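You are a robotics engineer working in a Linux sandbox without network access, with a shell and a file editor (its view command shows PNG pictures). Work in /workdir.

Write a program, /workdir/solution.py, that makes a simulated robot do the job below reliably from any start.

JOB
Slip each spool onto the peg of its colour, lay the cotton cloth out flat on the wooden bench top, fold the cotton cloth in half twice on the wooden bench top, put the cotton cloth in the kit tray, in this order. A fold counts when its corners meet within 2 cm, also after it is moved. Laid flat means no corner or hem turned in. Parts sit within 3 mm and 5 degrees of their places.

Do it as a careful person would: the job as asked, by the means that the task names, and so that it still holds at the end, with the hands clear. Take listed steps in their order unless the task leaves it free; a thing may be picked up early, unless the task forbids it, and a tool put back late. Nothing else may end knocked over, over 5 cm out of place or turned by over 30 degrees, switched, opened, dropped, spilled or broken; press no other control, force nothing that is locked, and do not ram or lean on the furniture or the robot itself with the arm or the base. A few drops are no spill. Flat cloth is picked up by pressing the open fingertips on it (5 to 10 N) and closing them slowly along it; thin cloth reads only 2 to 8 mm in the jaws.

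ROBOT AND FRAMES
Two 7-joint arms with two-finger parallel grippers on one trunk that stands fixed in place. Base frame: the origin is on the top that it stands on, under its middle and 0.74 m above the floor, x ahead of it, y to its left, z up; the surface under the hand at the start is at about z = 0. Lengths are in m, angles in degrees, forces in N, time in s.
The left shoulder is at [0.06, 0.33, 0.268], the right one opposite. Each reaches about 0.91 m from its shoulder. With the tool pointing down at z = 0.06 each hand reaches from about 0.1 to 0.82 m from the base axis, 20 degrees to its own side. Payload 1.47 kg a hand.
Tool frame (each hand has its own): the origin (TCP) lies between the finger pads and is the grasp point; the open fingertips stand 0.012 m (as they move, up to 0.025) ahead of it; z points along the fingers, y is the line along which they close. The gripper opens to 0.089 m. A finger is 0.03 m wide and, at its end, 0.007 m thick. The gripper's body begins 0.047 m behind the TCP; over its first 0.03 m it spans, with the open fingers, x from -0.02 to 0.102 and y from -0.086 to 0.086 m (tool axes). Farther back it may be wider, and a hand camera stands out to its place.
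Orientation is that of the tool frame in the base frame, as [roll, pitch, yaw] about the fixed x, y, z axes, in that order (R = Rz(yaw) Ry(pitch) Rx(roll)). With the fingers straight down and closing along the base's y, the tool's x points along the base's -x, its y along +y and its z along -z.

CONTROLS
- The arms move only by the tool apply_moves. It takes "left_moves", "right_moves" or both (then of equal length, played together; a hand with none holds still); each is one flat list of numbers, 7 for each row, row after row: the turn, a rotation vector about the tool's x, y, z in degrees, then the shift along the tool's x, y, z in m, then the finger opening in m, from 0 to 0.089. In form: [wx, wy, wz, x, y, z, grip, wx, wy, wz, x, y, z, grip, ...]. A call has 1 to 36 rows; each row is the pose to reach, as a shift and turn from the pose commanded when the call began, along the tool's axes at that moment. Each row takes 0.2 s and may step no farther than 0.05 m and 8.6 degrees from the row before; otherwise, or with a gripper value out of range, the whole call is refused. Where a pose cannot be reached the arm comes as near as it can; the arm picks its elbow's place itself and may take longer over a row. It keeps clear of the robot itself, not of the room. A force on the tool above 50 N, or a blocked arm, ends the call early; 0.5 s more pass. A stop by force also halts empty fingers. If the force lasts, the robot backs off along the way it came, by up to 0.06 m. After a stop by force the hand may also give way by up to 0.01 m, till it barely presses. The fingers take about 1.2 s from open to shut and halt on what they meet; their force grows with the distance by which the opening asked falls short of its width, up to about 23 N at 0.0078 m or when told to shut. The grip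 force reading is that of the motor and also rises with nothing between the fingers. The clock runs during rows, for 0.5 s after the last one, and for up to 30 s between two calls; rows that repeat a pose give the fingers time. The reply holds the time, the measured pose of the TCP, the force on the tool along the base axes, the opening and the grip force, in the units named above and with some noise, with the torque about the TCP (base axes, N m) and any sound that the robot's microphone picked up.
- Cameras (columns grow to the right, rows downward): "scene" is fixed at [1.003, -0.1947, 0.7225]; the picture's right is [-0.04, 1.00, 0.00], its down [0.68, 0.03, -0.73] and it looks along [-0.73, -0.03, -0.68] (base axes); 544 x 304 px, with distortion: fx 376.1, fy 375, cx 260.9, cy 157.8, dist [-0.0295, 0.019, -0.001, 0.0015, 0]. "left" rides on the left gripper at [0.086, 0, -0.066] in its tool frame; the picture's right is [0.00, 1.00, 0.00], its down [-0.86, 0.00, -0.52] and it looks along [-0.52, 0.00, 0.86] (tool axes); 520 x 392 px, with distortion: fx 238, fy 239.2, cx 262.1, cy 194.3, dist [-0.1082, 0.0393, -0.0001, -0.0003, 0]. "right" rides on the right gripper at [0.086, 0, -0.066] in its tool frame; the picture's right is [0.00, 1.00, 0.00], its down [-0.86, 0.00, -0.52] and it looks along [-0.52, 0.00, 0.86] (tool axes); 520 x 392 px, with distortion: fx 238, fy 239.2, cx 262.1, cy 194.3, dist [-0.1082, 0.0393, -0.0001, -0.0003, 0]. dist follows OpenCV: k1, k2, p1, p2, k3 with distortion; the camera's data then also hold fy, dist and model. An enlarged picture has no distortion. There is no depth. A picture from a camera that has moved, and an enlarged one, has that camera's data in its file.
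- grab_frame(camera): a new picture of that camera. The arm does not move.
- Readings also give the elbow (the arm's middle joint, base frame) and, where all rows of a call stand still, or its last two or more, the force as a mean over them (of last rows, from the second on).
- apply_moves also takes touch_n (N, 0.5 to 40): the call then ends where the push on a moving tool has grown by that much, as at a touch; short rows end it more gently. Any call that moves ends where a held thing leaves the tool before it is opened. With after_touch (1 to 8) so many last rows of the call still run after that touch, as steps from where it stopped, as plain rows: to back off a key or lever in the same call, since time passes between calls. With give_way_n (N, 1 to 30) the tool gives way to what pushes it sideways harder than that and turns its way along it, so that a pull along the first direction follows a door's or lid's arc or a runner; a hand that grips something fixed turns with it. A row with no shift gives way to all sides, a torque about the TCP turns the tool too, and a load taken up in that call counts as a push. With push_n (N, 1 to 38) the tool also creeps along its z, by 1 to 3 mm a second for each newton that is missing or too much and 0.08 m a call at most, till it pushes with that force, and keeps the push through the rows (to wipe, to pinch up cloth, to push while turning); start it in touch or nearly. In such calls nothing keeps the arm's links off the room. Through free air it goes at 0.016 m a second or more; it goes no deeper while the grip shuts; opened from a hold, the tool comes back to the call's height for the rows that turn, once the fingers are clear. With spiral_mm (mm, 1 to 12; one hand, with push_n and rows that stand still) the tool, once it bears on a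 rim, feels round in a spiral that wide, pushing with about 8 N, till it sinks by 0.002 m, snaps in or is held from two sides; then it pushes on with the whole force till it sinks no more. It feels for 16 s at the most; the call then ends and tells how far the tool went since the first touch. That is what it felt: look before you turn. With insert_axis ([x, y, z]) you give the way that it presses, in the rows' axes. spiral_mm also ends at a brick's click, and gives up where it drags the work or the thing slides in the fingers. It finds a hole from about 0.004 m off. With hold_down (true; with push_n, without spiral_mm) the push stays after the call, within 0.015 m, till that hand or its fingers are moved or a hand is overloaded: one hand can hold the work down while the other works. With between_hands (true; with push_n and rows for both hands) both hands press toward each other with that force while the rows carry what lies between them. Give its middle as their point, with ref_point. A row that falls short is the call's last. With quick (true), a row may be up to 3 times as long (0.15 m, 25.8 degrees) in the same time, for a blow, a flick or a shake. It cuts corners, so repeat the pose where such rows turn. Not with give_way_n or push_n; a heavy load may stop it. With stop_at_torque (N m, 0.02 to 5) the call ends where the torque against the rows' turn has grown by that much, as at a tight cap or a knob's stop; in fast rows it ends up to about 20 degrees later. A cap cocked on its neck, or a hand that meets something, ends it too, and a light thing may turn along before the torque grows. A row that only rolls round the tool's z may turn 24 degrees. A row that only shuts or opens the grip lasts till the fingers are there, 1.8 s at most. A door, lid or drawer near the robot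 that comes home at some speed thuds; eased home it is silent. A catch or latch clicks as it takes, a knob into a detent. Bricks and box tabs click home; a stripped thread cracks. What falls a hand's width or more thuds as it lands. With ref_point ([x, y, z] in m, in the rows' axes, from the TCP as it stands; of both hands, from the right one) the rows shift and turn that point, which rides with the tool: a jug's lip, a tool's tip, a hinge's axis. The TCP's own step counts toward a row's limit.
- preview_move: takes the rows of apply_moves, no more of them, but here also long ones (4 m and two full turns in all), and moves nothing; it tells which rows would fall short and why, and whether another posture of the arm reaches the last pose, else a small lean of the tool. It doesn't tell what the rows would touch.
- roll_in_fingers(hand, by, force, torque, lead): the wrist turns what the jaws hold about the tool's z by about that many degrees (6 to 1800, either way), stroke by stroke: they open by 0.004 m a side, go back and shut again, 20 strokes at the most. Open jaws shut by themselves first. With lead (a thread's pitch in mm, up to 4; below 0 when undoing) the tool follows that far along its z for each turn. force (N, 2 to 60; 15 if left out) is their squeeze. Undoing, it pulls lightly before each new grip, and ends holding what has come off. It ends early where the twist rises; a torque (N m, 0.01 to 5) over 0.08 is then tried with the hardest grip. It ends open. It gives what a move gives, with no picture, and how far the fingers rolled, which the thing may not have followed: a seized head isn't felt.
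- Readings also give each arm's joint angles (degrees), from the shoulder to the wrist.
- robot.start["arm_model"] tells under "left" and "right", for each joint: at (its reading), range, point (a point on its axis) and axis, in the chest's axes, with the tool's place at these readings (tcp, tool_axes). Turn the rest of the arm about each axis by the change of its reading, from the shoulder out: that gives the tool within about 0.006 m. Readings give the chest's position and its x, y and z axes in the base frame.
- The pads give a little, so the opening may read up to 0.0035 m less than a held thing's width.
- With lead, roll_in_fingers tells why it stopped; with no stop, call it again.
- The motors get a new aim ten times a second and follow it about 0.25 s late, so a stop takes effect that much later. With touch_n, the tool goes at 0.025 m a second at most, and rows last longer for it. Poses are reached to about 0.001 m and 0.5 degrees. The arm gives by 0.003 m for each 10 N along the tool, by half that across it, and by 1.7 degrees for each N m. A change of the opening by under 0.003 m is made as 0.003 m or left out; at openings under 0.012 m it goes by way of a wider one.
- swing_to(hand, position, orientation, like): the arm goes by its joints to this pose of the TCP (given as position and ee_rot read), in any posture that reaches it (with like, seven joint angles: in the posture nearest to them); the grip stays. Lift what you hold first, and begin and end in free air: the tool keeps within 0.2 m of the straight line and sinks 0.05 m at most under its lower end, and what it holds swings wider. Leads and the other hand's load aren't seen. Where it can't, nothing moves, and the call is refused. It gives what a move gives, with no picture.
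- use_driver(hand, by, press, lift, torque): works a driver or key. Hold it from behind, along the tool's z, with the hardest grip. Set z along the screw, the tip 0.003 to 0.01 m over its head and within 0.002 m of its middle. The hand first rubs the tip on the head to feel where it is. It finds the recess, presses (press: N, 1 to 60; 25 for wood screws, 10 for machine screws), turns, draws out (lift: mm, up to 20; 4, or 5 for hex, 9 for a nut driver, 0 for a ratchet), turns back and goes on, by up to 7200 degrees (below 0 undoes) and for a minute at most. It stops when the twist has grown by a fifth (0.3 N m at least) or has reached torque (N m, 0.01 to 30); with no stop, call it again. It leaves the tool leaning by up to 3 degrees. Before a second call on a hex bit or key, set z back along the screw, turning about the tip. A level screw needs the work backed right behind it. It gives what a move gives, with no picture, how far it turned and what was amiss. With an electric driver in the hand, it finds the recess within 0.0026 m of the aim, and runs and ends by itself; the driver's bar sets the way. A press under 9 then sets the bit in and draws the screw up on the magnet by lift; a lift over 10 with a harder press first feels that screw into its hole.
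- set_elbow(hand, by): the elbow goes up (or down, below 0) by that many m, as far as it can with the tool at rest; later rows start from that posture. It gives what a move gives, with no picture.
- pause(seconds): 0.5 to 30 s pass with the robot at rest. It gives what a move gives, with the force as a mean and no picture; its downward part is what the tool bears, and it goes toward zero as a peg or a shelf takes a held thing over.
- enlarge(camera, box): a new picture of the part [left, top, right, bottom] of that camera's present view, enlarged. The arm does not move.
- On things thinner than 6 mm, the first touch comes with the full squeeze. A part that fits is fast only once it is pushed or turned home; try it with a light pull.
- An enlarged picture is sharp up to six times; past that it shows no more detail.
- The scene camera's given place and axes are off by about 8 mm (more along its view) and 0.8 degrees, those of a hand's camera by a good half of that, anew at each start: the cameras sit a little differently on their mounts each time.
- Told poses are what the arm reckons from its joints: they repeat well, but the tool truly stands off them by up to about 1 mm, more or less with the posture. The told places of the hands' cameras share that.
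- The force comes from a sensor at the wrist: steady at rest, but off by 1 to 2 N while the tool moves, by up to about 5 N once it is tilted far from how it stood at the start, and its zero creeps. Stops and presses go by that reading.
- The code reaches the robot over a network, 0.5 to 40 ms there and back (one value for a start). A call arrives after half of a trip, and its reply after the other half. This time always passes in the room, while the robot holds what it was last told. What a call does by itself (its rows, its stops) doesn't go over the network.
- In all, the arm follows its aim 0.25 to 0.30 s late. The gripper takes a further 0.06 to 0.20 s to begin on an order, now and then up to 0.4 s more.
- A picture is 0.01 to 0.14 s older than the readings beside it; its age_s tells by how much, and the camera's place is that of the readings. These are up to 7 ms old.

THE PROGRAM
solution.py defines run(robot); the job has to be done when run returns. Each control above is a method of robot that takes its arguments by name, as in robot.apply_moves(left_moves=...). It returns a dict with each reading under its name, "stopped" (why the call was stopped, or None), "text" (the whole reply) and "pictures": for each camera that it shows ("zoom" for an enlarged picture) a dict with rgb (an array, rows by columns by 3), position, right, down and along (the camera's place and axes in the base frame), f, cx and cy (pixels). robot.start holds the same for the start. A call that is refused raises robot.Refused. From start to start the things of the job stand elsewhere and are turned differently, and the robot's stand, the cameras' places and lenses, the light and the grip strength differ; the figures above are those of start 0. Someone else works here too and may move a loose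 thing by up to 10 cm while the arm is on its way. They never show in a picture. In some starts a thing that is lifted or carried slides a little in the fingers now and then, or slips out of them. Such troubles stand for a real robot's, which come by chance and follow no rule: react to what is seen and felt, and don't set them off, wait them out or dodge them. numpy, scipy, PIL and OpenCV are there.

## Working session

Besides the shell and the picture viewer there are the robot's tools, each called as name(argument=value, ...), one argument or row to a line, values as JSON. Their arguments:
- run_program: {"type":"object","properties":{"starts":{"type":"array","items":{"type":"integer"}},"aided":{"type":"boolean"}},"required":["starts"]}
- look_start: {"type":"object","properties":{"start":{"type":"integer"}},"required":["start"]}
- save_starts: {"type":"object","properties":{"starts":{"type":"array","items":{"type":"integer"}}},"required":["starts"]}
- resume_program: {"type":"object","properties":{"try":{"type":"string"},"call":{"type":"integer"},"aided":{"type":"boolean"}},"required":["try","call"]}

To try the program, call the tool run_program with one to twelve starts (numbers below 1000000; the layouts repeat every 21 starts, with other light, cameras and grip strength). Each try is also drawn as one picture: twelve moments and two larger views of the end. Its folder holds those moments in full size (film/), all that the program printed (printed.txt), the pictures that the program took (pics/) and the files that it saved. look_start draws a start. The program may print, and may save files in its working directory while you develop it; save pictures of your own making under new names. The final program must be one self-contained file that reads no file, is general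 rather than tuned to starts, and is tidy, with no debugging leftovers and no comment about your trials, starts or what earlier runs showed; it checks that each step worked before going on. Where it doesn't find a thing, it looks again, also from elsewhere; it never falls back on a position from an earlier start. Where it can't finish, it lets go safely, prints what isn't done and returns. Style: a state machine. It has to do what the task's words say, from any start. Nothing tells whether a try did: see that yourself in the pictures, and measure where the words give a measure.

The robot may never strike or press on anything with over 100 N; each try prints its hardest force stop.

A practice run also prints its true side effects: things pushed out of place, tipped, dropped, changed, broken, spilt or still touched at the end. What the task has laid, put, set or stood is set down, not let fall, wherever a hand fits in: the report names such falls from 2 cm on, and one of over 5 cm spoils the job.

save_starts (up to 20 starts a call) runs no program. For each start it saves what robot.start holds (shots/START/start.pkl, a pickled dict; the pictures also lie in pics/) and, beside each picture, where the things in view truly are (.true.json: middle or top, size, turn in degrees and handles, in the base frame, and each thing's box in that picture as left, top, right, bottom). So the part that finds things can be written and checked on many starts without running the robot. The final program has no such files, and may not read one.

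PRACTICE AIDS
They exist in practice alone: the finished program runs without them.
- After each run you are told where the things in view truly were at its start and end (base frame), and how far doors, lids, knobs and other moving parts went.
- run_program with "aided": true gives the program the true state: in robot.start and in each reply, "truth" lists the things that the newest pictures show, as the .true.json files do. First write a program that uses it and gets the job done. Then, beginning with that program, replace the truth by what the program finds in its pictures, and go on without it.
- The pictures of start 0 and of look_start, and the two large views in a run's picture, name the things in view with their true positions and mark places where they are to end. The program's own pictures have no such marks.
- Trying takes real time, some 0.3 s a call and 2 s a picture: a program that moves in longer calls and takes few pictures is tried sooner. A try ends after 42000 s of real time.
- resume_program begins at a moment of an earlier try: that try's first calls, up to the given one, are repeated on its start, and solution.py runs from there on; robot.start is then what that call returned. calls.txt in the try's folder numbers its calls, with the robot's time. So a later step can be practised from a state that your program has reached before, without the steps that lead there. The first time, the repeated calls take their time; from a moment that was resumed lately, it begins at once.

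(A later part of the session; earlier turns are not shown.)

```bash
cd /workdir; cat src/a_arms.py
```

```text
"""Spools onto their pegs; cloth laid flat, folded twice and put in the kit tray."""
import collections
import contextlib
import copy
import itertools

import cv2
import numpy as np
from scipy import ndimage, optimize, spatial
from scipy.spatial.transform import Rotation

HANDS = ('left', 'right')
SIDE = {'left': 1, 'right': -1}
OTHER = {'left': 'right', 'right': 'left'}
OPEN = 0.089
DOWN = np.diag([-1.0, 1.0, -1.0])


# ---------------------------------------------------------------- small geometry

def unit(v):
    v = np.asarray(v, float)
    return v / max(np.linalg.norm(v), 1e-12)


def perp(v):
    return np.array([-v[1], v[0]])


def bearing(v):
    return float(np.degrees(np.arctan2(v[1], v[0])))


def towards(angle):
    return np.array([np.cos(np.radians(angle)), np.sin(np.radians(angle))])


def wrap(angle):
    return (angle + 180.0) % 360.0 - 180.0


def dist(a, b):
    return float(np.linalg.norm(np.asarray(a) - np.asarray(b)))


def turn_between(a, b):
    return float(np.degrees(np.arccos(np.clip((np.trace(a.T @ b) - 1) / 2, -1, 1))))


def tool_axes(yaw, lean_x=0.0, lean_y=0.0):
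    """Fingers down, the hand camera looking towards `yaw`; then the fingers lean towards x and y."""
    lean, turn = Rotation.from_rotvec([[lean_y, -lean_x, 0], [0, 0, yaw]], degrees=True).as_matrix()
    return lean @ turn @ DOWN


def finger_reach(grip):
    """How far the fingertips stand ahead of the TCP at this opening."""
    return 0.0245 - 0.0125 * np.clip((grip - 0.035) / 0.054, 0, 1) ** 1.6


def fingertips(pose):
    """From the TCP to the middle between the fingertips, at the height of their lowest edge."""
    rot = tool_axes(*pose[3:6])
    return finger_reach(pose[6]) * rot[:, 2] - [0, 0, 0.012 * abs(rot[2, 0]) + (pose[6] / 2 + 0.006) * abs(rot[2, 1])]


class Trouble(Exception):
    """A step did not go as planned; the state machine looks again and decides anew."""


# ---------------------------------------------------------------- the arms

class Arm:
    """Kinematics of one arm, and its shape as a set of balls."""
    LINKS = [.065, .065, .07, .055, .055, .055, .065, .06, .05, .05, .05, .055, .05, .06]
    BODY = np.array([[0, 0, -.19, .048], [0, .04, -.165, .028], [0, .018, -.135, .04], [0, -.018, -.135, .04], [0, .022, -.09, .034],
                     [0, -.022, -.09, .034], [-.028, 0, -.11, .034], [.093, 0, -.073, .025], [.06, 0, -.1, .022]])
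    FINGERS = np.array([[i * x, j * y, z, r] for i in (1, -1) for j in (1, -1)
                        for x, y, z, r in ((.009, .003, -.006, .009), (.008, .008, -.02, .012), (.004, .014, -.038, .016), (.001, .02, -.06, .022))])
    RADII = np.r_[LINKS, BODY[:, 3], FINGERS[:, 3]]
    HAND = slice(14, None)
    LENGTH = 0.247

    def __init__(self, hand, model, chest):
        self.hand = hand
        self.at = np.array(model['at'])
        self.low, self.high = np.array(model['range']).T
        self.axis = np.array([unit(a) for a in model['axis']])
        self.point = np.array(model['point']) + chest
        self.tcp = np.array(model['tcp']) + chest
        self.tool = Rotation.from_matrix(np.array(model['tool_axes']).T).as_matrix()
        self.base = self.point[0, :2]

    def forward(self, q):
        turns = Rotation.from_rotvec(self.axis * (q - self.at)[:, None], degrees=True).as_matrix()
        rot, shift, points, axes = np.eye(3), np.zeros(3), [], []
        for turn, axis, point in zip(turns, self.axis, self.point):
            points.append(rot @ point + shift)
            axes.append(rot @ axis)
            shift = shift + rot @ (point - turn @ point)
            rot = rot @ turn
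        return np.array(points), np.array(axes), rot @ self.tcp + shift, rot @ self.tool

    def inverse(self, q, position, rot, steps=12, spare=4, free=1.0):
        """The joints that reach the pose with the least motion from q, or None. `free` is zero for joints that are to stay."""
        q = np.array(q, float)
        for _ in range(steps):
            points, axes, here, now = self.forward(q)
            error = np.r_[position - here, 0.3 * Rotation.from_matrix(rot @ now.T).as_rotvec()]
            if np.linalg.norm(error) < 5e-4:
                return q if np.all((q > self.low + spare) & (q < self.high - spare)) else None
            jac = np.vstack([np.cross(axes, position - points).T, 0.3 * axes.T]) * free
            step = np.degrees(jac.T @ np.linalg.solve(jac @ jac.T + 1e-5 * np.eye(6), error))
            q += step * min(1.0, 20 / np.abs(step).max())
        return None

    def balls(self, q, grip):
        points, axes, tcp, rot = self.forward(q)
        shoulder, upper, elbow, wrist = points[0], points[2], points[3], points[4]
        bend = wrist + axes[4] * ((elbow - wrist) @ axes[4])
        top = tcp + rot[:, 2] * ((wrist - tcp) @ rot[:, 2])
        links = [shoulder * [1, 1, 0.2], shoulder * [1, 1, 0.6], shoulder,
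                 0.67 * shoulder + 0.33 * upper, 0.33 * shoulder + 0.67 * upper, upper, elbow, bend,
                 0.75 * bend + 0.25 * wrist, 0.5 * (bend + wrist), 0.25 * bend + 0.75 * wrist, wrist, top,
                 elbow + 0.09 * SIDE[self.hand] * axes[3]]
        fingers = self.FINGERS[:, :3] + np.sign(self.FINGERS[:, :3]) * [0, grip / 2, 0] + [0, 0, finger_reach(grip)]
        hand = np.vstack([self.BODY[:, :3] * [1, SIDE[self.hand], 1], fingers])
        return np.vstack([links, tcp + hand @ rot.T])

    def azimuth(self, position):
        return bearing(position[:2] - self.base)

    def ease(self, pose, recline):
        """Leans the tool so that the arm is not stretched out, nor its upper part reclined by more than this."""
        pose = pose.copy()
        for _ in range(30):
            along = tool_axes(*pose[3:6])[:, 2]
            top = pose[:3] - self.LENGTH * along - self.point[0]
            out = unit(top[:2])
            wrist = np.array([np.linalg.norm(top[:2]), top[2]]) - 0.076 * unit([-along[2], along[:2] @ out])
            span = np.linalg.norm(wrist)
            opening = np.arccos(np.clip((span ** 2 - 0.0347) / (0.5954 * span), -1, 1))
            back = np.degrees(np.arctan2(wrist[1], wrist[0]) + opening) - 79.8
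            if span > 0.632:
                pose[4:6] += 2 * out
            elif back > recline or span < 0.146:
                pose[4:6] -= 2 * out
            else:
                break
        return pose


class Rig:
    """Moves the two arms through waypoints, after playing each path through on the arm model.

    A pose is [x, y, z, yaw, lean_x, lean_y, opening]. A waypoint is a dict of what changes:
    p (place), tip (place of the fingertips), z, by (shift), yaw, lean, grip; rows and step slow it down; ease lets the tool lean.
    """
    REAR_LIMIT = -0.175
    RACK_FRONT = 0.08
    ELBOW_SWAY = 0.14
    SWING_HEIGHT = 0.16
    POLE = np.array([[0.0, 0.0, z, r] for z, r in [(.04, .06), (.1, .06)] + [(z, .03) for z in np.arange(.15, .9, .04)]])

    def __init__(self, robot):
        self.robot = robot
        self.now = robot.start
        chest = np.array(self.now['chest position'])
        self.arm = {h: Arm(h, self.now['arm_model'][h], chest) for h in HANDS}
        self.grip = {h: min(self.width(h), OPEN) for h in HANDS}
        self.right_edge = -0.47
        self.things = self.POLE

    def call(self, control, **arguments):
        try:
            reply = getattr(self.robot, control)(**arguments)
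        except self.robot.Refused as refusal:
            raise Trouble(f'{control} was refused: {refusal}')
        if 'left_position' in reply:
            self.now = reply
        return reply

    def position(self, hand):
        return np.array(self.now[hand + '_position'], float)

    def axes(self, hand):
        return Rotation.from_euler('xyz', self.now[hand + '_ee_rot'], degrees=True).as_matrix()

    def joints(self, hand):
        return np.array(self.now[hand + '_joint angles'], float)

    def force(self, hand):
        return np.array(self.now[hand + '_force'], float)

    def width(self, hand):
        return self.now[hand + '_width']

    def squeeze(self, hand):
        return self.now[hand + '_gripper_force']

    def pose(self, hand):
        rot = self.axes(hand)
        lean = unit(rot[:2, 2]) * np.degrees(np.arccos(np.clip(-rot[2, 2], -1, 1)))
        upright = DOWN @ tool_axes(0, *lean).T @ rot @ DOWN
        return np.array([*self.position(hand), bearing(upright[:, 0]), *lean, self.grip[hand]])

    def state(self):
        return {h: (self.pose(h), self.joints(h)) for h in HANDS}

    def _next_pose(self, hand, pose, way, recline):
        arm, goal = self.arm[hand], pose.copy()
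        aim = np.add(way.get('p', way.get('tip', goal[:3])), way.get('by', 0.0))
        aim[2] = way.get('z', aim[2])
        goal[4:6] = way.get('lean', goal[4:6])
        goal[6] = way.get('grip', goal[6])
        goal[3] += wrap(way.get('yaw', goal[3]) - goal[3])
        for _ in range(2 if way.get('ease') else 0):
            goal[:3] = aim - ('tip' in way) * fingertips(goal)
            goal = arm.ease(goal, recline)
        goal[:3] = aim - ('tip' in way) * fingertips(goal)
        return goal

    def pose_at(self, hand, way, recline=29):
        """The pose at a waypoint, whatever the pose before it."""
        return self._next_pose(hand, np.r_[self.pose(hand)[:4], 0, 0, self.grip[hand]], way, recline)

    def gap(self, balls):
        """How far the arms are from each other, from the pole, from the wall and rack behind them and from swaying out."""
        radii = Arm.RADII
        gaps = [(spatial.distance.cdist(balls['left'], balls['right']) - radii[:, None] - radii).min()]
        beside = np.maximum(balls['right'][:, :2] - [self.RACK_FRONT, self.right_edge - 0.015], 0)
        gaps.append((np.linalg.norm(beside, axis=1) - radii).min())
        for own in balls.values():
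            gaps.append((own[:, 0] - radii).min() - self.REAR_LIMIT)
            gaps.append(self.ELBOW_SWAY - abs((own[5, :2] - own[2, :2]) @ perp(unit(own[11, :2] - own[2, :2]))))
            gaps.append((spatial.distance.cdist(own, self.things[:, :3]) - radii[:, None] - self.things[:, 3]).min())
            gaps.append((np.linalg.norm(own[Arm.HAND, None] - own[:3], axis=2) - radii[Arm.HAND, None] - radii[:3]).min() + 0.015)
        return min(gaps)

    def plan(self, ways, state=None, margin=1.0):
        """Rows for the hands and the state after them, or None if the path cannot be followed safely.

        Paths are chosen with a full margin, so that small errors in the state do not bar them later.
        """
        ways = {h: [w] if isinstance(w, dict) else w for h, w in ways.items()}
        eased = any(way.get('ease') for own in ways.values() for way in own)
        for recline in (29, 21, 12) if eased else (29,):
            planned = self._play(ways, dict(state or self.state()), recline, margin)
            if planned:
                return planned
        return None

    def _play(self, ways, state, recline, margin, step=0.047, turn=7.7):
        balls = {h: self.arm[h].balls(state[h][1], state[h][0][6]) for h in HANDS}
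        least = min(0.0, self.gap(balls) - 0.004) - 0.006 * (1 - margin)
        rows = {h: [] for h in ways}
        for index in range(max(map(len, ways.values()))):
            legs, count = {}, 1
            for hand, own in ways.items():
                way = own[index] if index < len(own) else {}
                pose = state[hand][0]
                change = self._next_pose(hand, pose, way, recline) - pose
                swept = 10 * turn_between(*(tool_axes(*(pose + t * change)[3:6]) for t in (0.45, 0.55)))
                count = max(count, way.get('rows', 1), int(np.ceil(swept / turn)),
                            int(np.ceil(np.linalg.norm(change[:3]) / way.get('step', step))))
                legs[hand] = pose, change
            for k in range(1, count + 1):
                for hand, (pose, change) in legs.items():
                    row = pose + change * k / count
                    rows[hand].append(row)
                    if k % 2 == 0 or k == count:
                        q = self.arm[hand].inverse(state[hand][1], row[:3], tool_axes(*row[3:6]), spare=4 * margin)
                        if q is None:
                            return None
                        state[hand] = row, q
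                        balls[hand] = self.arm[hand].balls(q, row[6])
                if (k % 2 == 0 or k == count) and self.gap(balls) < least:
                    return None
        return rows, state

    def can(self, *stages, state=None):
        """The state after these stages of waypoints, or None."""
        state = state or self.state()
        for ways in stages:
            planned = self.plan(ways, state)
            if planned is None:
                return None
            state = planned[1]
        return state

    def move(self, ways, **options):
        """Follows the waypoints. Returns why the motion was stopped, or None."""
        planned = self.plan(ways) or self.plan(ways, margin=0.0)
        if planned is None:
            raise Trouble('no safe path')
        rows = planned[0]
        for first in range(0, len(next(iter(rows.values()))), 36):
            moves = {}
            for hand, own in rows.items():
                rot, here, flat = self.axes(hand), self.position(hand), []
                for row in own[first:first + 36]:
                    flat += [*Rotation.from_matrix(rot.T @ tool_axes(*row[3:6])).as_rotvec(degrees=True),
                             *(rot.T @ (row[:3] - here)), np.clip(row[6], 0, OPEN)]
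                moves[hand + '_moves'] = [round(float(x), 5) for x in flat]
            stopped = self.call('apply_moves', **moves, **options)['stopped']
            for hand in rows:
                asked = moves[hand + '_moves'][-1]
                self.grip[hand] = min(self.width(hand), OPEN) if stopped and asked > 0.01 else asked
            if stopped:
                return stopped
            if 'push_n' not in options:
                for hand, own in rows.items():
                    if dist(self.position(hand), own[first:first + 36][-1][:3]) > 0.015:
                        return 'the arm fell short'
        return None

    def go(self, ways, **options):
        stopped = self.move(ways, **options)
        if stopped:
            raise Trouble(stopped)

    def posture(self, hand, pose, flipped=False):
        """Joints for the pose with the elbow up, or None. With a flipped wrist, a tool that leans sideways is far from the joints' limits."""
        arm, rot = self.arm[hand], tool_axes(*pose[3:6])
        wrist = pose[:3] - Arm.LENGTH * rot[:, 2]
        azimuth = arm.azimuth(wrist)
        if flipped:
            return arm.inverse([-SIDE[hand] * azimuth, 40, 0, 130, -90, -55, 10], pose[:3], rot, steps=25, free=np.arange(7) != 2)
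        q = [-SIDE[hand] * azimuth, -15, 0, 125, 0, 65, SIDE[hand] * wrap(pose[3] - azimuth - 180)]
        for share in np.linspace(1, 0, 1 + int(np.linalg.norm(pose[4:6]) / 25), endpoint=False)[::-1]:
            rot = tool_axes(pose[3], *(share * pose[4:6]))
            q = None if q is None else arm.inverse(q, wrist + Arm.LENGTH * rot[:, 2], rot, steps=25, free=np.arange(7) != 2)
        return q

    def gap_in(self, state):
        return self.gap({h: self.arm[h].balls(q, pose[6]) for h, (pose, q) in state.items()})

    def stance(self, ways):
        """The state with the hands at these waypoints and the elbows up, or None if that is not safe."""
        for recline in (29, 21, 12) if any(way.get('ease') for way in ways.values()) else (29,):
            state = self.state()
            for hand, way in ways.items():
                pose = self.pose_at(hand, way, recline)
                state[hand] = pose, self.posture(hand, pose, way.get('flipped'))
            if all(q is not None for _, q in state.values()) and self.gap_in(state) >= 0:
                return state
        return None

    def _swung(self, swings, state):
        """The state after these swings, given as (hand, pose, joints), or None if one of them is not safe."""
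        state = dict(state)
        least = min(0.0, self.gap_in(state) - 0.004)
        for hand, pose, last in swings:
            first = state[hand][1]
            for share in np.linspace(0.1, 1, 10):
                state[hand] = pose, first + share * (last - first)
                if self.gap_in(state) < least:
                    return None
        return state

    def swing(self, hand, pose, q):
        orientation = Rotation.from_matrix(tool_axes(*pose[3:6])).as_euler('xyz', degrees=True)
        reply = self.call('swing_to', hand=hand, position=pose[:3].tolist(), orientation=orientation.tolist(), like=q.tolist())
        if reply['stopped']:
            raise Trouble(reply['stopped'])

    def _lifts(self, hands, z):
        """Stages that take those of the hands up that are lower than z, and the state after them."""
        stages, state = [], self.state()
        for hand in hands:
            if state[hand][0][2] < z - 0.01:
                outward = 0.04 * towards(self.arm[hand].azimuth(state[hand][0]))
                for more in ({}, dict(lean=(0, 0)), dict(by=[*-outward, 0]), dict(by=[*outward, 0])):
                    stage = {hand: dict(z=z, ease=True, **more)}
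                    after = self.can(stage, state=state)
                    if after:
                        stages, state = stages + [stage], after
                        break
        return stages, state

    def rise(self, hands, z):
        for stage in self._lifts(hands, z)[0]:
            self.go(stage)

    def reach(self, ways, *stages):
        """Takes empty hands through free air to these waypoints, elbows up, if the stages can follow. Returns whether it did."""
        goal = self.stance(ways)
        if not goal or not self.can(*stages, state=goal):
            return False
        final = {h: dict(p=goal[h][0][:3], yaw=goal[h][0][3], lean=goal[h][0][4:6], grip=goal[h][0][6], flipped=ways[h].get('flipped')) for h in ways}
        after = self.can(final)
        if not (after and all(np.abs(after[h][1] - goal[h][1]).max() < 14 for h in ways) and self.can(*stages, state=after)):
            route = self._route(final, stages)
            if route is None:
                return False
            self.rise(final, self.SWING_HEIGHT)
            for swing in route:
                self.swing(*swing)
        final = {h: way for h, way in final.items() if dist(self.position(h), way['p']) > 0.003 or abs(self.grip[h] - way['grip']) > 0.002
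                 or turn_between(self.axes(h), tool_axes(way['yaw'], *way['lean'])) > 2}
        if final:
            self.go(final)
        return True

    def _route(self, final, stages):
        """Swings that end near these waypoints, if need be by way of a roomy pose in front of the arm, or None."""
        state = self._lifts(final, self.SWING_HEIGHT)[1]
        roomy = {h: np.array([0.52, 0.33 * SIDE[h], 0.28, 180, 0, 0, self.grip[h]]) for h in final}
        for back in (0.0, 0.06, -0.06):
            near = self.stance({h: dict(way, by=[*(-back * towards(self.arm[h].azimuth(way['p']))), 0], z=max(way['p'][2], self.SWING_HEIGHT),
                                        ease=way['p'][2] < self.SWING_HEIGHT) for h, way in final.items()})
            if not near or not self.can(final, *stages, state=near):
                continue
            moving = [h for h in final if np.abs(state[h][1] - near[h][1]).max() > 3]
            for count, order in itertools.product(range(len(moving) + 1), itertools.permutations(moving)):
                for detour in itertools.permutations(moving, count):
                    route = [(h, roomy[h], self.posture(h, roomy[h])) for h in detour] + [(h, *near[h]) for h in order]
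                    if self._swung(route, state):
                        return route
        return None
```

```bash
cd /workdir
cat src/b_sight.py src/c_kit.py
```

```text
# ---------------------------------------------------------------- pictures

class View:
    """A picture with the place of its camera. Its colours are scaled so that the bench's wood is (1, 1, 1).

    `fix` is the mounting error of the camera: a shift and a rotation vector in the frame of the tool.
    """

    def __init__(self, picture, tool, wood, fix=np.zeros(6)):
        self.picture, self.tool, self.wood = picture, tool, wood
        self.rgb = ((picture['rgb'] + 4.0) / wood).astype(np.float32)
        turn = tool @ Rotation.from_rotvec(fix[3:]).as_matrix() @ tool.T
        self.position = np.array(picture['position']) + tool @ fix[:3]
        self.axes = turn @ np.array([picture['right'], picture['down'], picture['along']], float).T
        self.matrix = np.array([[picture['f'], 0, picture['cx']], [0, picture.get('fy', picture['f']), picture['cy']], [0, 0, 1.0]])
        self.lens = np.array(picture.get('dist', np.zeros(5)), float)

    def placed(self, position, axes):
        other = copy.copy(self)
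        other.position, other.axes = position, axes
        return other

    def refixed(self, fix):
        plain = np.array([self.picture[k] for k in ('right', 'down', 'along')], float).T
        return self.placed(self.picture['position'] + self.tool @ fix[:3],
                           self.tool @ Rotation.from_rotvec(fix[3:]).as_matrix() @ self.tool.T @ plain)

    def project(self, points):
        seen = (np.asarray(points, float) - self.position) @ self.axes
        flat = seen[..., :2] / np.maximum(seen[..., 2:], 1e-3)
        x, y = np.moveaxis(np.clip(flat, -2, 2), -1, 0)
        k1, k2, p1, p2, k3 = self.lens
        r2 = x * x + y * y
        gain = 1 + r2 * (k1 + r2 * (k2 + r2 * k3))
        bent = np.stack([x * gain + 2 * p1 * x * y + p2 * (r2 + 2 * x * x), y * gain + p1 * (r2 + 2 * y * y) + 2 * p2 * x * y], -1)
        return bent * self.matrix.diagonal()[:2] + self.matrix[:2, 2]

    def ground(self, pixels):
        flat = cv2.undistortPoints(np.asarray(pixels, float).reshape(-1, 1, 2), self.matrix, self.lens)[:, 0]
        rays = np.c_[flat, np.ones(len(flat))] @ self.axes.T
        return self.position[:2] - rays[:, :2] * self.position[2] / np.minimum(rays[:, 2:], -1e-3)

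    def middle(self):
        return self.ground([self.matrix[0, 2], 0.7 * self.matrix[1, 2]])[0]

    def sample(self, places, z):
        """The colours at these places (rows by columns by 2) and heights, and which of them are in the picture."""
        pixels = self.project(np.dstack([places, np.broadcast_to(z, places.shape[:2])])).astype(np.float32)
        inside = np.all((pixels > 2) & (pixels < np.array(self.rgb.shape[1::-1]) - 3), axis=-1)
        rgb = cv2.remap(self.rgb, pixels[..., 0], pixels[..., 1], cv2.INTER_CUBIC)
        return np.where(inside[..., None], np.maximum(rgb, 0.02), np.float32(1)), inside


class Chart:
    """A raster over the bench: columns run along `heading`, rows along the direction 90 degrees to its left."""

    def __init__(self, centre, half, step, heading=0.0):
        self.centre, self.step = np.array(centre[:2], float), step
        self.axes = np.array([towards(heading), towards(heading + 90)])
        self.middle = np.round(np.broadcast_to(half, 2) / step)
        columns, rows = np.meshgrid(*(np.arange(2 * m + 1) for m in self.middle))
        self.points = self.place(np.stack([columns, rows], -1))

    def place(self, pixels):
        return self.centre + (np.asarray(pixels) - self.middle) * self.step @ self.axes

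    def pixel(self, points):
        return (np.asarray(points) - self.centre) @ self.axes.T / self.step + self.middle

    def read(self, image, points):
        return ndimage.map_coordinates(image.astype(np.float32), np.moveaxis(self.pixel(points), -1, 0)[::-1], order=1)

    def ring_mean(self, image, inner, outer):
        span = np.arange(-int(outer / self.step), int(outer / self.step) + 1) * self.step
        radius = np.hypot(span, span[:, None])
        ring = (radius >= inner) & (radius <= outer)
        return cv2.filter2D(image.astype(np.float32), -1, ring / ring.sum())

    def peaks(self, score, least, apart):
        best = (score > least) & (score == ndimage.maximum_filter(score, 2 * int(apart / self.step) + 1))
        found = []
        for point in self.points[best][np.argsort(-score[best])]:
            if all(dist(point, other) > apart for other in found):
                found.append(point)
        return found


def blur(image, sigma):
    return cv2.GaussianBlur(image.astype(np.float32), (0, 0), sigma)


def disc(radius):
    return cv2.getStructuringElement(cv2.MORPH_ELLIPSE, (2 * int(radius) + 1,) * 2)


def tint(rgb):
    return np.log(rgb[..., ::2] / rgb[..., 1:2])


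def off_tint(rgb, wanted):
    return np.linalg.norm(tint(rgb) - wanted, axis=-1)


def is_wood(rgb):
    return (off_tint(rgb, (0, 0)) < 0.17) & (rgb[..., 1] > 0.4)


def wood_colour(rgb):
    """The colour of the wood in a raw picture, or None if there is too little of it."""
    red, green, blue = np.moveaxis(blur(rgb, 1.5), -1, 0)
    wood = (red > 1.12 * blue) & (red > 1.02 * green) & (red < 1.5 * green) & (blue > 0.5 * red) & (red > 70) & (red < 250)
    return np.median(rgb[wood], axis=0) + 4.0 if wood.mean() > 0.2 else None


def wood_grain(chart, view):
    """The fine pattern of the wood as seen on the bench's plane, and where there is wood."""
    rgb, inside = view.sample(chart.points, 0.0)
    wood = cv2.erode((inside & is_wood(blur(rgb, 1))).astype(np.uint8), disc(2)).astype(np.float32)
    light = np.log(rgb[..., 1:].mean(-1))
    grain = (blur(light, 0.8) - blur(light * wood, 4) / (blur(wood, 4) + 1e-6)) * wood
    return np.clip(grain, -0.04, 0.04), wood > 0


def match_grain(chart, first, second, reach, size=14):
    """Patches of wood seen in both pictures: their places in each, and how firmly the grain pins them down."""
    (a, in_a), (b, in_b) = first, second
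    both = cv2.blur((in_a & in_b).astype(np.float32), (2 * size + 1,) * 2)
    edge, found = size + reach, []
    for row, column in itertools.product(*(range(edge, length - edge, size) for length in a.shape)):
        if both[row, column] < 0.9:
            continue
        patch = a[row - size:row + size + 1, column - size:column + size + 1]
        score = cv2.matchTemplate(b[row - edge:row + edge + 1, column - edge:column + edge + 1], patch, cv2.TM_CCOEFF_NORMED)
        i, j = np.unravel_index(score.argmax(), score.shape)
        if score[i, j] < 0.55 or not (0 < i < 2 * reach and 0 < j < 2 * reach):
            continue
        s = score[i - 1:i + 2, j - 1:j + 2].astype(float)
        cross = (s[2, 2] + s[0, 0] - s[2, 0] - s[0, 2]) / 4
        peak = -np.array([[s[1, 0] + s[1, 2] - 2 * s[1, 1], cross], [cross, s[0, 1] + s[2, 1] - 2 * s[1, 1]]])
        if np.linalg.eigvalsh(peak)[0] > 0.005:
            shift = np.linalg.solve(peak, [(s[1, 2] - s[1, 0]) / 2, (s[2, 1] - s[0, 1]) / 2]) + [j - reach, i - reach]
            found.append(([*chart.place([column, row]), 0], [*chart.place([column, row] + shift), 0],
                          np.linalg.cholesky(peak / (1.05 - s[1, 1])) / chart.step))
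    return found


def calibrate(views, chart, bare):
    """The mounting error that makes the bare wood look the same in all views of a hand camera, or None."""
    fix = np.zeros(6)
    for reach in (12, 6, 3):
        now = [view.refixed(fix) for view in views]
        grains = [(grain, wood & bare) for grain, wood in (wood_grain(chart, view) for view in now)]
        pairs = []
        for i, j in itertools.combinations(range(len(views)), 2):
            found = match_grain(chart, grains[i], grains[j], reach)
            if found:
                here, there, firm = map(np.array, zip(*found))
                pairs.append((i, j, now[i].project(here), now[j].project(there), firm))
        if not pairs:
            return None

        def misfit(guess):
            seen = [view.refixed(guess) for view in views]
            apart = [np.einsum('ni,nij->nj', seen[i].ground(a) - seen[j].ground(b), firm).ravel() for i, j, a, b, firm in pairs]
            return np.concatenate(apart + [guess / 0.04])

        for scale in (0.2 * reach, 0.05 * reach):
            fix = optimize.least_squares(misfit, fix, loss='cauchy', f_scale=scale, x_scale=0.01, ftol=1e-5).x
    return fix if np.sum(np.abs(misfit(fix)).reshape(-1, 2).max(1) < 0.4) > 60 else None


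def bench_edges(views, chart):
    """The front and the right edge of the bench: beyond them, the wood of the floor shifts from view to view."""
    alike, power = 0.0, 0.0
    for (a, in_a), (b, in_b) in itertools.combinations([wood_grain(chart, view) for view in views], 2):
        alike, power = alike + a * b, power + (a * a + b * b) / 2 * (in_a & in_b)
    vote = np.where(power > 0, blur(alike, 2) / (blur(power, 2) + 1e-9) - 0.4, -0.02)
    front, right = vote.shape[1] - 1, 0
    for _ in range(2):
        front = np.cumsum(vote[right:].sum(0)).argmax()
        right = len(vote) - 1 - np.cumsum(vote[::-1, :front].sum(1)).argmax()
    return chart.place([front, right]) + [-0.011, 0.015]


class Eyes:
    """The two hand cameras."""

    def __init__(self, rig):
        self.rig = rig
        self.fix = {hand: np.zeros(6) for hand in HANDS}
        self.wood, self.mount = {}, {}

    def _view(self, hand, picture):
        wood = wood_colour(picture['rgb'])
        if wood is not None:
            self.wood[hand] = wood
        return View(picture, self.rig.axes(hand), self.wood.get(hand, np.array([205.0, 171.0, 140.0])), self.fix[hand])

    def wide(self, hand):
        view = self._view(hand, self.rig.call('grab_frame', camera=hand)['pictures'][hand])
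        plain = view.refixed(np.zeros(6))
        self.mount[hand] = plain.placed(view.tool.T @ (plain.position - self.rig.position(hand)), view.tool.T @ plain.axes)
        return view

    def close(self, hand, centre, half, heights=(0.0,)):
        """An enlarged picture of what lies within `half` of this place."""
        mount, tool = self.mount[hand], self.rig.axes(hand)
        camera = mount.placed(self.rig.position(hand) + tool @ mount.position, tool @ mount.axes)
        pixels = camera.project([[*(centre[:2] + half * towards(a)), z] for a in range(0, 360, 30) for z in heights])
        frame = np.array(mount.rgb.shape[1::-1])
        size = frame * np.clip((np.ptp(pixels, axis=0) / frame).max(), 0.17, 1.0)
        corner = np.clip((pixels.min(0) + pixels.max(0) - size) / 2, 0, frame - size)
        if size[0] > 0.85 * frame[0]:
            return self.wide(hand)
        box = [int(v) for v in (*corner, *(corner + size))]
        return self._view(hand, self.rig.call('enlarge', camera=hand, box=box)['pictures']['zoom'])


# ---------------------------------------------------------------- finding the tray and the spools

COLOURS = {'purple': (0.11, 0.72), 'green': (-0.62, -0.12), 'yellow': (0.01, -0.61), 'red': (0.62, 0.08)}
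CREAM = (-0.1, 0.02)
TRAY_FLOOR, SPOOL_TOP = 0.006, 0.048
PEG_PITCH = 0.06


def fit_circle(chart, inner, centre, radius, slack):
    """The middle of a circle of about this radius within which `inner` is high."""
    rays = np.array([towards(a) for a in range(0, 360, 6)])
    for reach in (slack, slack / 2):
        radii = radius + np.linspace(-reach, reach, 41)
        fall = -np.gradient(chart.read(inner, centre + rays[:, None] * radii[:, None]), axis=1)
        edge, terms = radii[fall.argmax(1)], np.c_[rays, np.ones(len(rays))]
        weight = sharp = np.clip(fall.max(1), 1e-6, np.median(fall.max(1)) + 1e-6)
        for _ in range(8):
            fit = np.linalg.lstsq(terms * weight[:, None], edge * weight, rcond=None)[0]
            weight = sharp / np.hypot(1, (terms @ fit - edge) / 0.0003)
        centre, radius = centre + fit[:2], fit[2]
    return centre


def find_spools(view, centre, half, z=SPOOL_TOP):
    """Upright spools with their top at this height: an even cream ring round a dark hole."""
    chart = Chart(centre, half, float(np.clip(half / 200, 0.0004, 0.0012)))
    rgb, inside = view.sample(chart.points, z)
    light = np.log(blur(rgb, 0.7).min(-1))
    ring = chart.ring_mean(light, 0.0075, 0.0135)
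    rough = np.sqrt(np.maximum(chart.ring_mean(light ** 2, 0.0075, 0.0135) - ring ** 2, 0))
    cream = (off_tint(chart.ring_mean(rgb, 0.0075, 0.0135), CREAM) < 0.15) & (chart.ring_mean(inside, 0, 0.0135) > 0.99)
    score = np.minimum(ring - chart.ring_mean(light, 0, 0.004), 0.9) - 3 * rough
    return [fit_circle(chart, -blur(np.exp(light), 1), point, 0.005, 0.0025) for point in chart.peaks(score * cream, 0.15, 0.02)]


def find_discs(view, centre, half):
    """The coloured discs at the feet of empty pegs, as (place, colour)."""
    chart = Chart(centre, half, float(np.clip(half / 150, 0.0005, 0.0015)))
    rgb = blur(view.sample(chart.points, TRAY_FLOOR + 0.001)[0], 1)
    found = []
    for colour, wanted in COLOURS.items():
        match = off_tint(rgb, wanted) < 0.3
        score = chart.ring_mean(match, 0, 0.018) - chart.ring_mean(match, 0.024, 0.03)
        for point in chart.peaks(score, 0.72, 0.03):
            found.append((fit_circle(chart, tint(rgb) @ unit(wanted), point, 0.021, 0.004), colour))
    return found


def twine_colour(view, spot):
    """The colour on the side of an upright spool that faces the camera, or None."""
    facing = bearing(view.position[:2] - spot)
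    around = np.array([[spot + 0.014 * towards(facing + a) for a in range(-50, 51, 5)]] * 12)
    rgb = view.sample(around, np.linspace(TRAY_FLOOR + 0.006, SPOOL_TOP - 0.01, 12)[:, None])[0]
    shares = {colour: np.mean(off_tint(rgb, wanted) < 0.33) for colour, wanted in COLOURS.items()}
    colour = max(shares, key=shares.get)
    return colour if shares[colour] > 0.3 else None


class Tray:
    """The kit tray, placed by its row of pegs. `across` points from the pegs to the large compartment."""

    def __init__(self, pegs, colours, across):
        self.pegs, self.colours = dict(zip(colours, pegs)), colours
        self.along = unit(pegs[-1] - pegs[0])
        self.across = perp(self.along) * np.sign(perp(self.along) @ across)
        self.row = np.mean(pegs, axis=0)
        self.centre = self.row + 0.1275 * self.across
        self.bay = self.row + 0.159 * self.across
        self.filled, self.loose = [], []

    def distance(self, points):
        """How far these points are outside the tray."""
        local = np.abs((np.asarray(points) - self.centre) @ np.array([self.along, self.across]).T)
        return np.linalg.norm(np.maximum(local - [0.131, 0.161], 0), axis=-1)

    def balls(self):
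        """The rim and the spools on their pegs, as rows of place and radius."""
        corners = self.centre + np.array([[1, 1], [-1, 1], [-1, -1], [1, -1]]) * [0.127, 0.157] @ [self.along, self.across]
        rim = np.vstack([np.linspace(a, b, 24, endpoint=False) for a, b in zip(corners, np.roll(corners, 1, axis=0))])
        return np.array([[*point, 0.012, 0.013] for point in rim] + [[*peg, 0.036, 0.02] for peg in self.pegs.values()])


def find_tray(view, centre, half, before=None):
    """The tray with its filled pegs and loose spools, or None. `before` tells the colours of pegs that are covered."""
    spools = find_spools(view, centre, half)
    marks = [(point, colour) for point, colour in find_discs(view, centre, half) if all(dist(point, s) > 0.012 for s in spools)]
    marks += [(point, None) for point in spools if before]
    best, most = None, 2.5
    for ((a, _), (b, _)), (i, j) in itertools.product(itertools.permutations(marks, 2), itertools.combinations(range(4), 2)):
        if abs(dist(a, b) - (j - i) * PEG_PITCH) > 0.01:
            continue
        slots = a + np.outer(np.arange(4) - i, (b - a) / (j - i))
        hits = {k: mark for k, slot in enumerate(slots) for mark in marks if dist(mark[0], slot) < 0.007}
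        colours = before.colours if before else [colour for _, colour in hits.values()]
        if len(set(colours)) < 4 or any(colour not in (None, colours[k]) for k, (_, colour) in hits.items()):
            continue
        step, first = np.polyfit(list(hits), [point for point, _ in hits.values()], 1)
        pegs = first + np.outer(np.arange(4) - 1.5, unit(step) * PEG_PITCH) + 1.5 * step
        loose = [s for s in spools if np.linalg.norm(pegs - s, axis=1).min() > 0.007]
        if before:
            side = perp(step) * np.sign(perp(before.along) @ before.across)
            worth = len(hits) - dist(pegs, list(before.pegs.values()))
        else:
            side, worth = sum((s - first for s in loose), np.zeros(2)), len(hits) * bool(loose)
        if worth > most:
            best, most = Tray(pegs, colours, side), worth
            best.filled, best.loose = [colours[k] for k, (_, colour) in hits.items() if colour is None], loose
    return best
```

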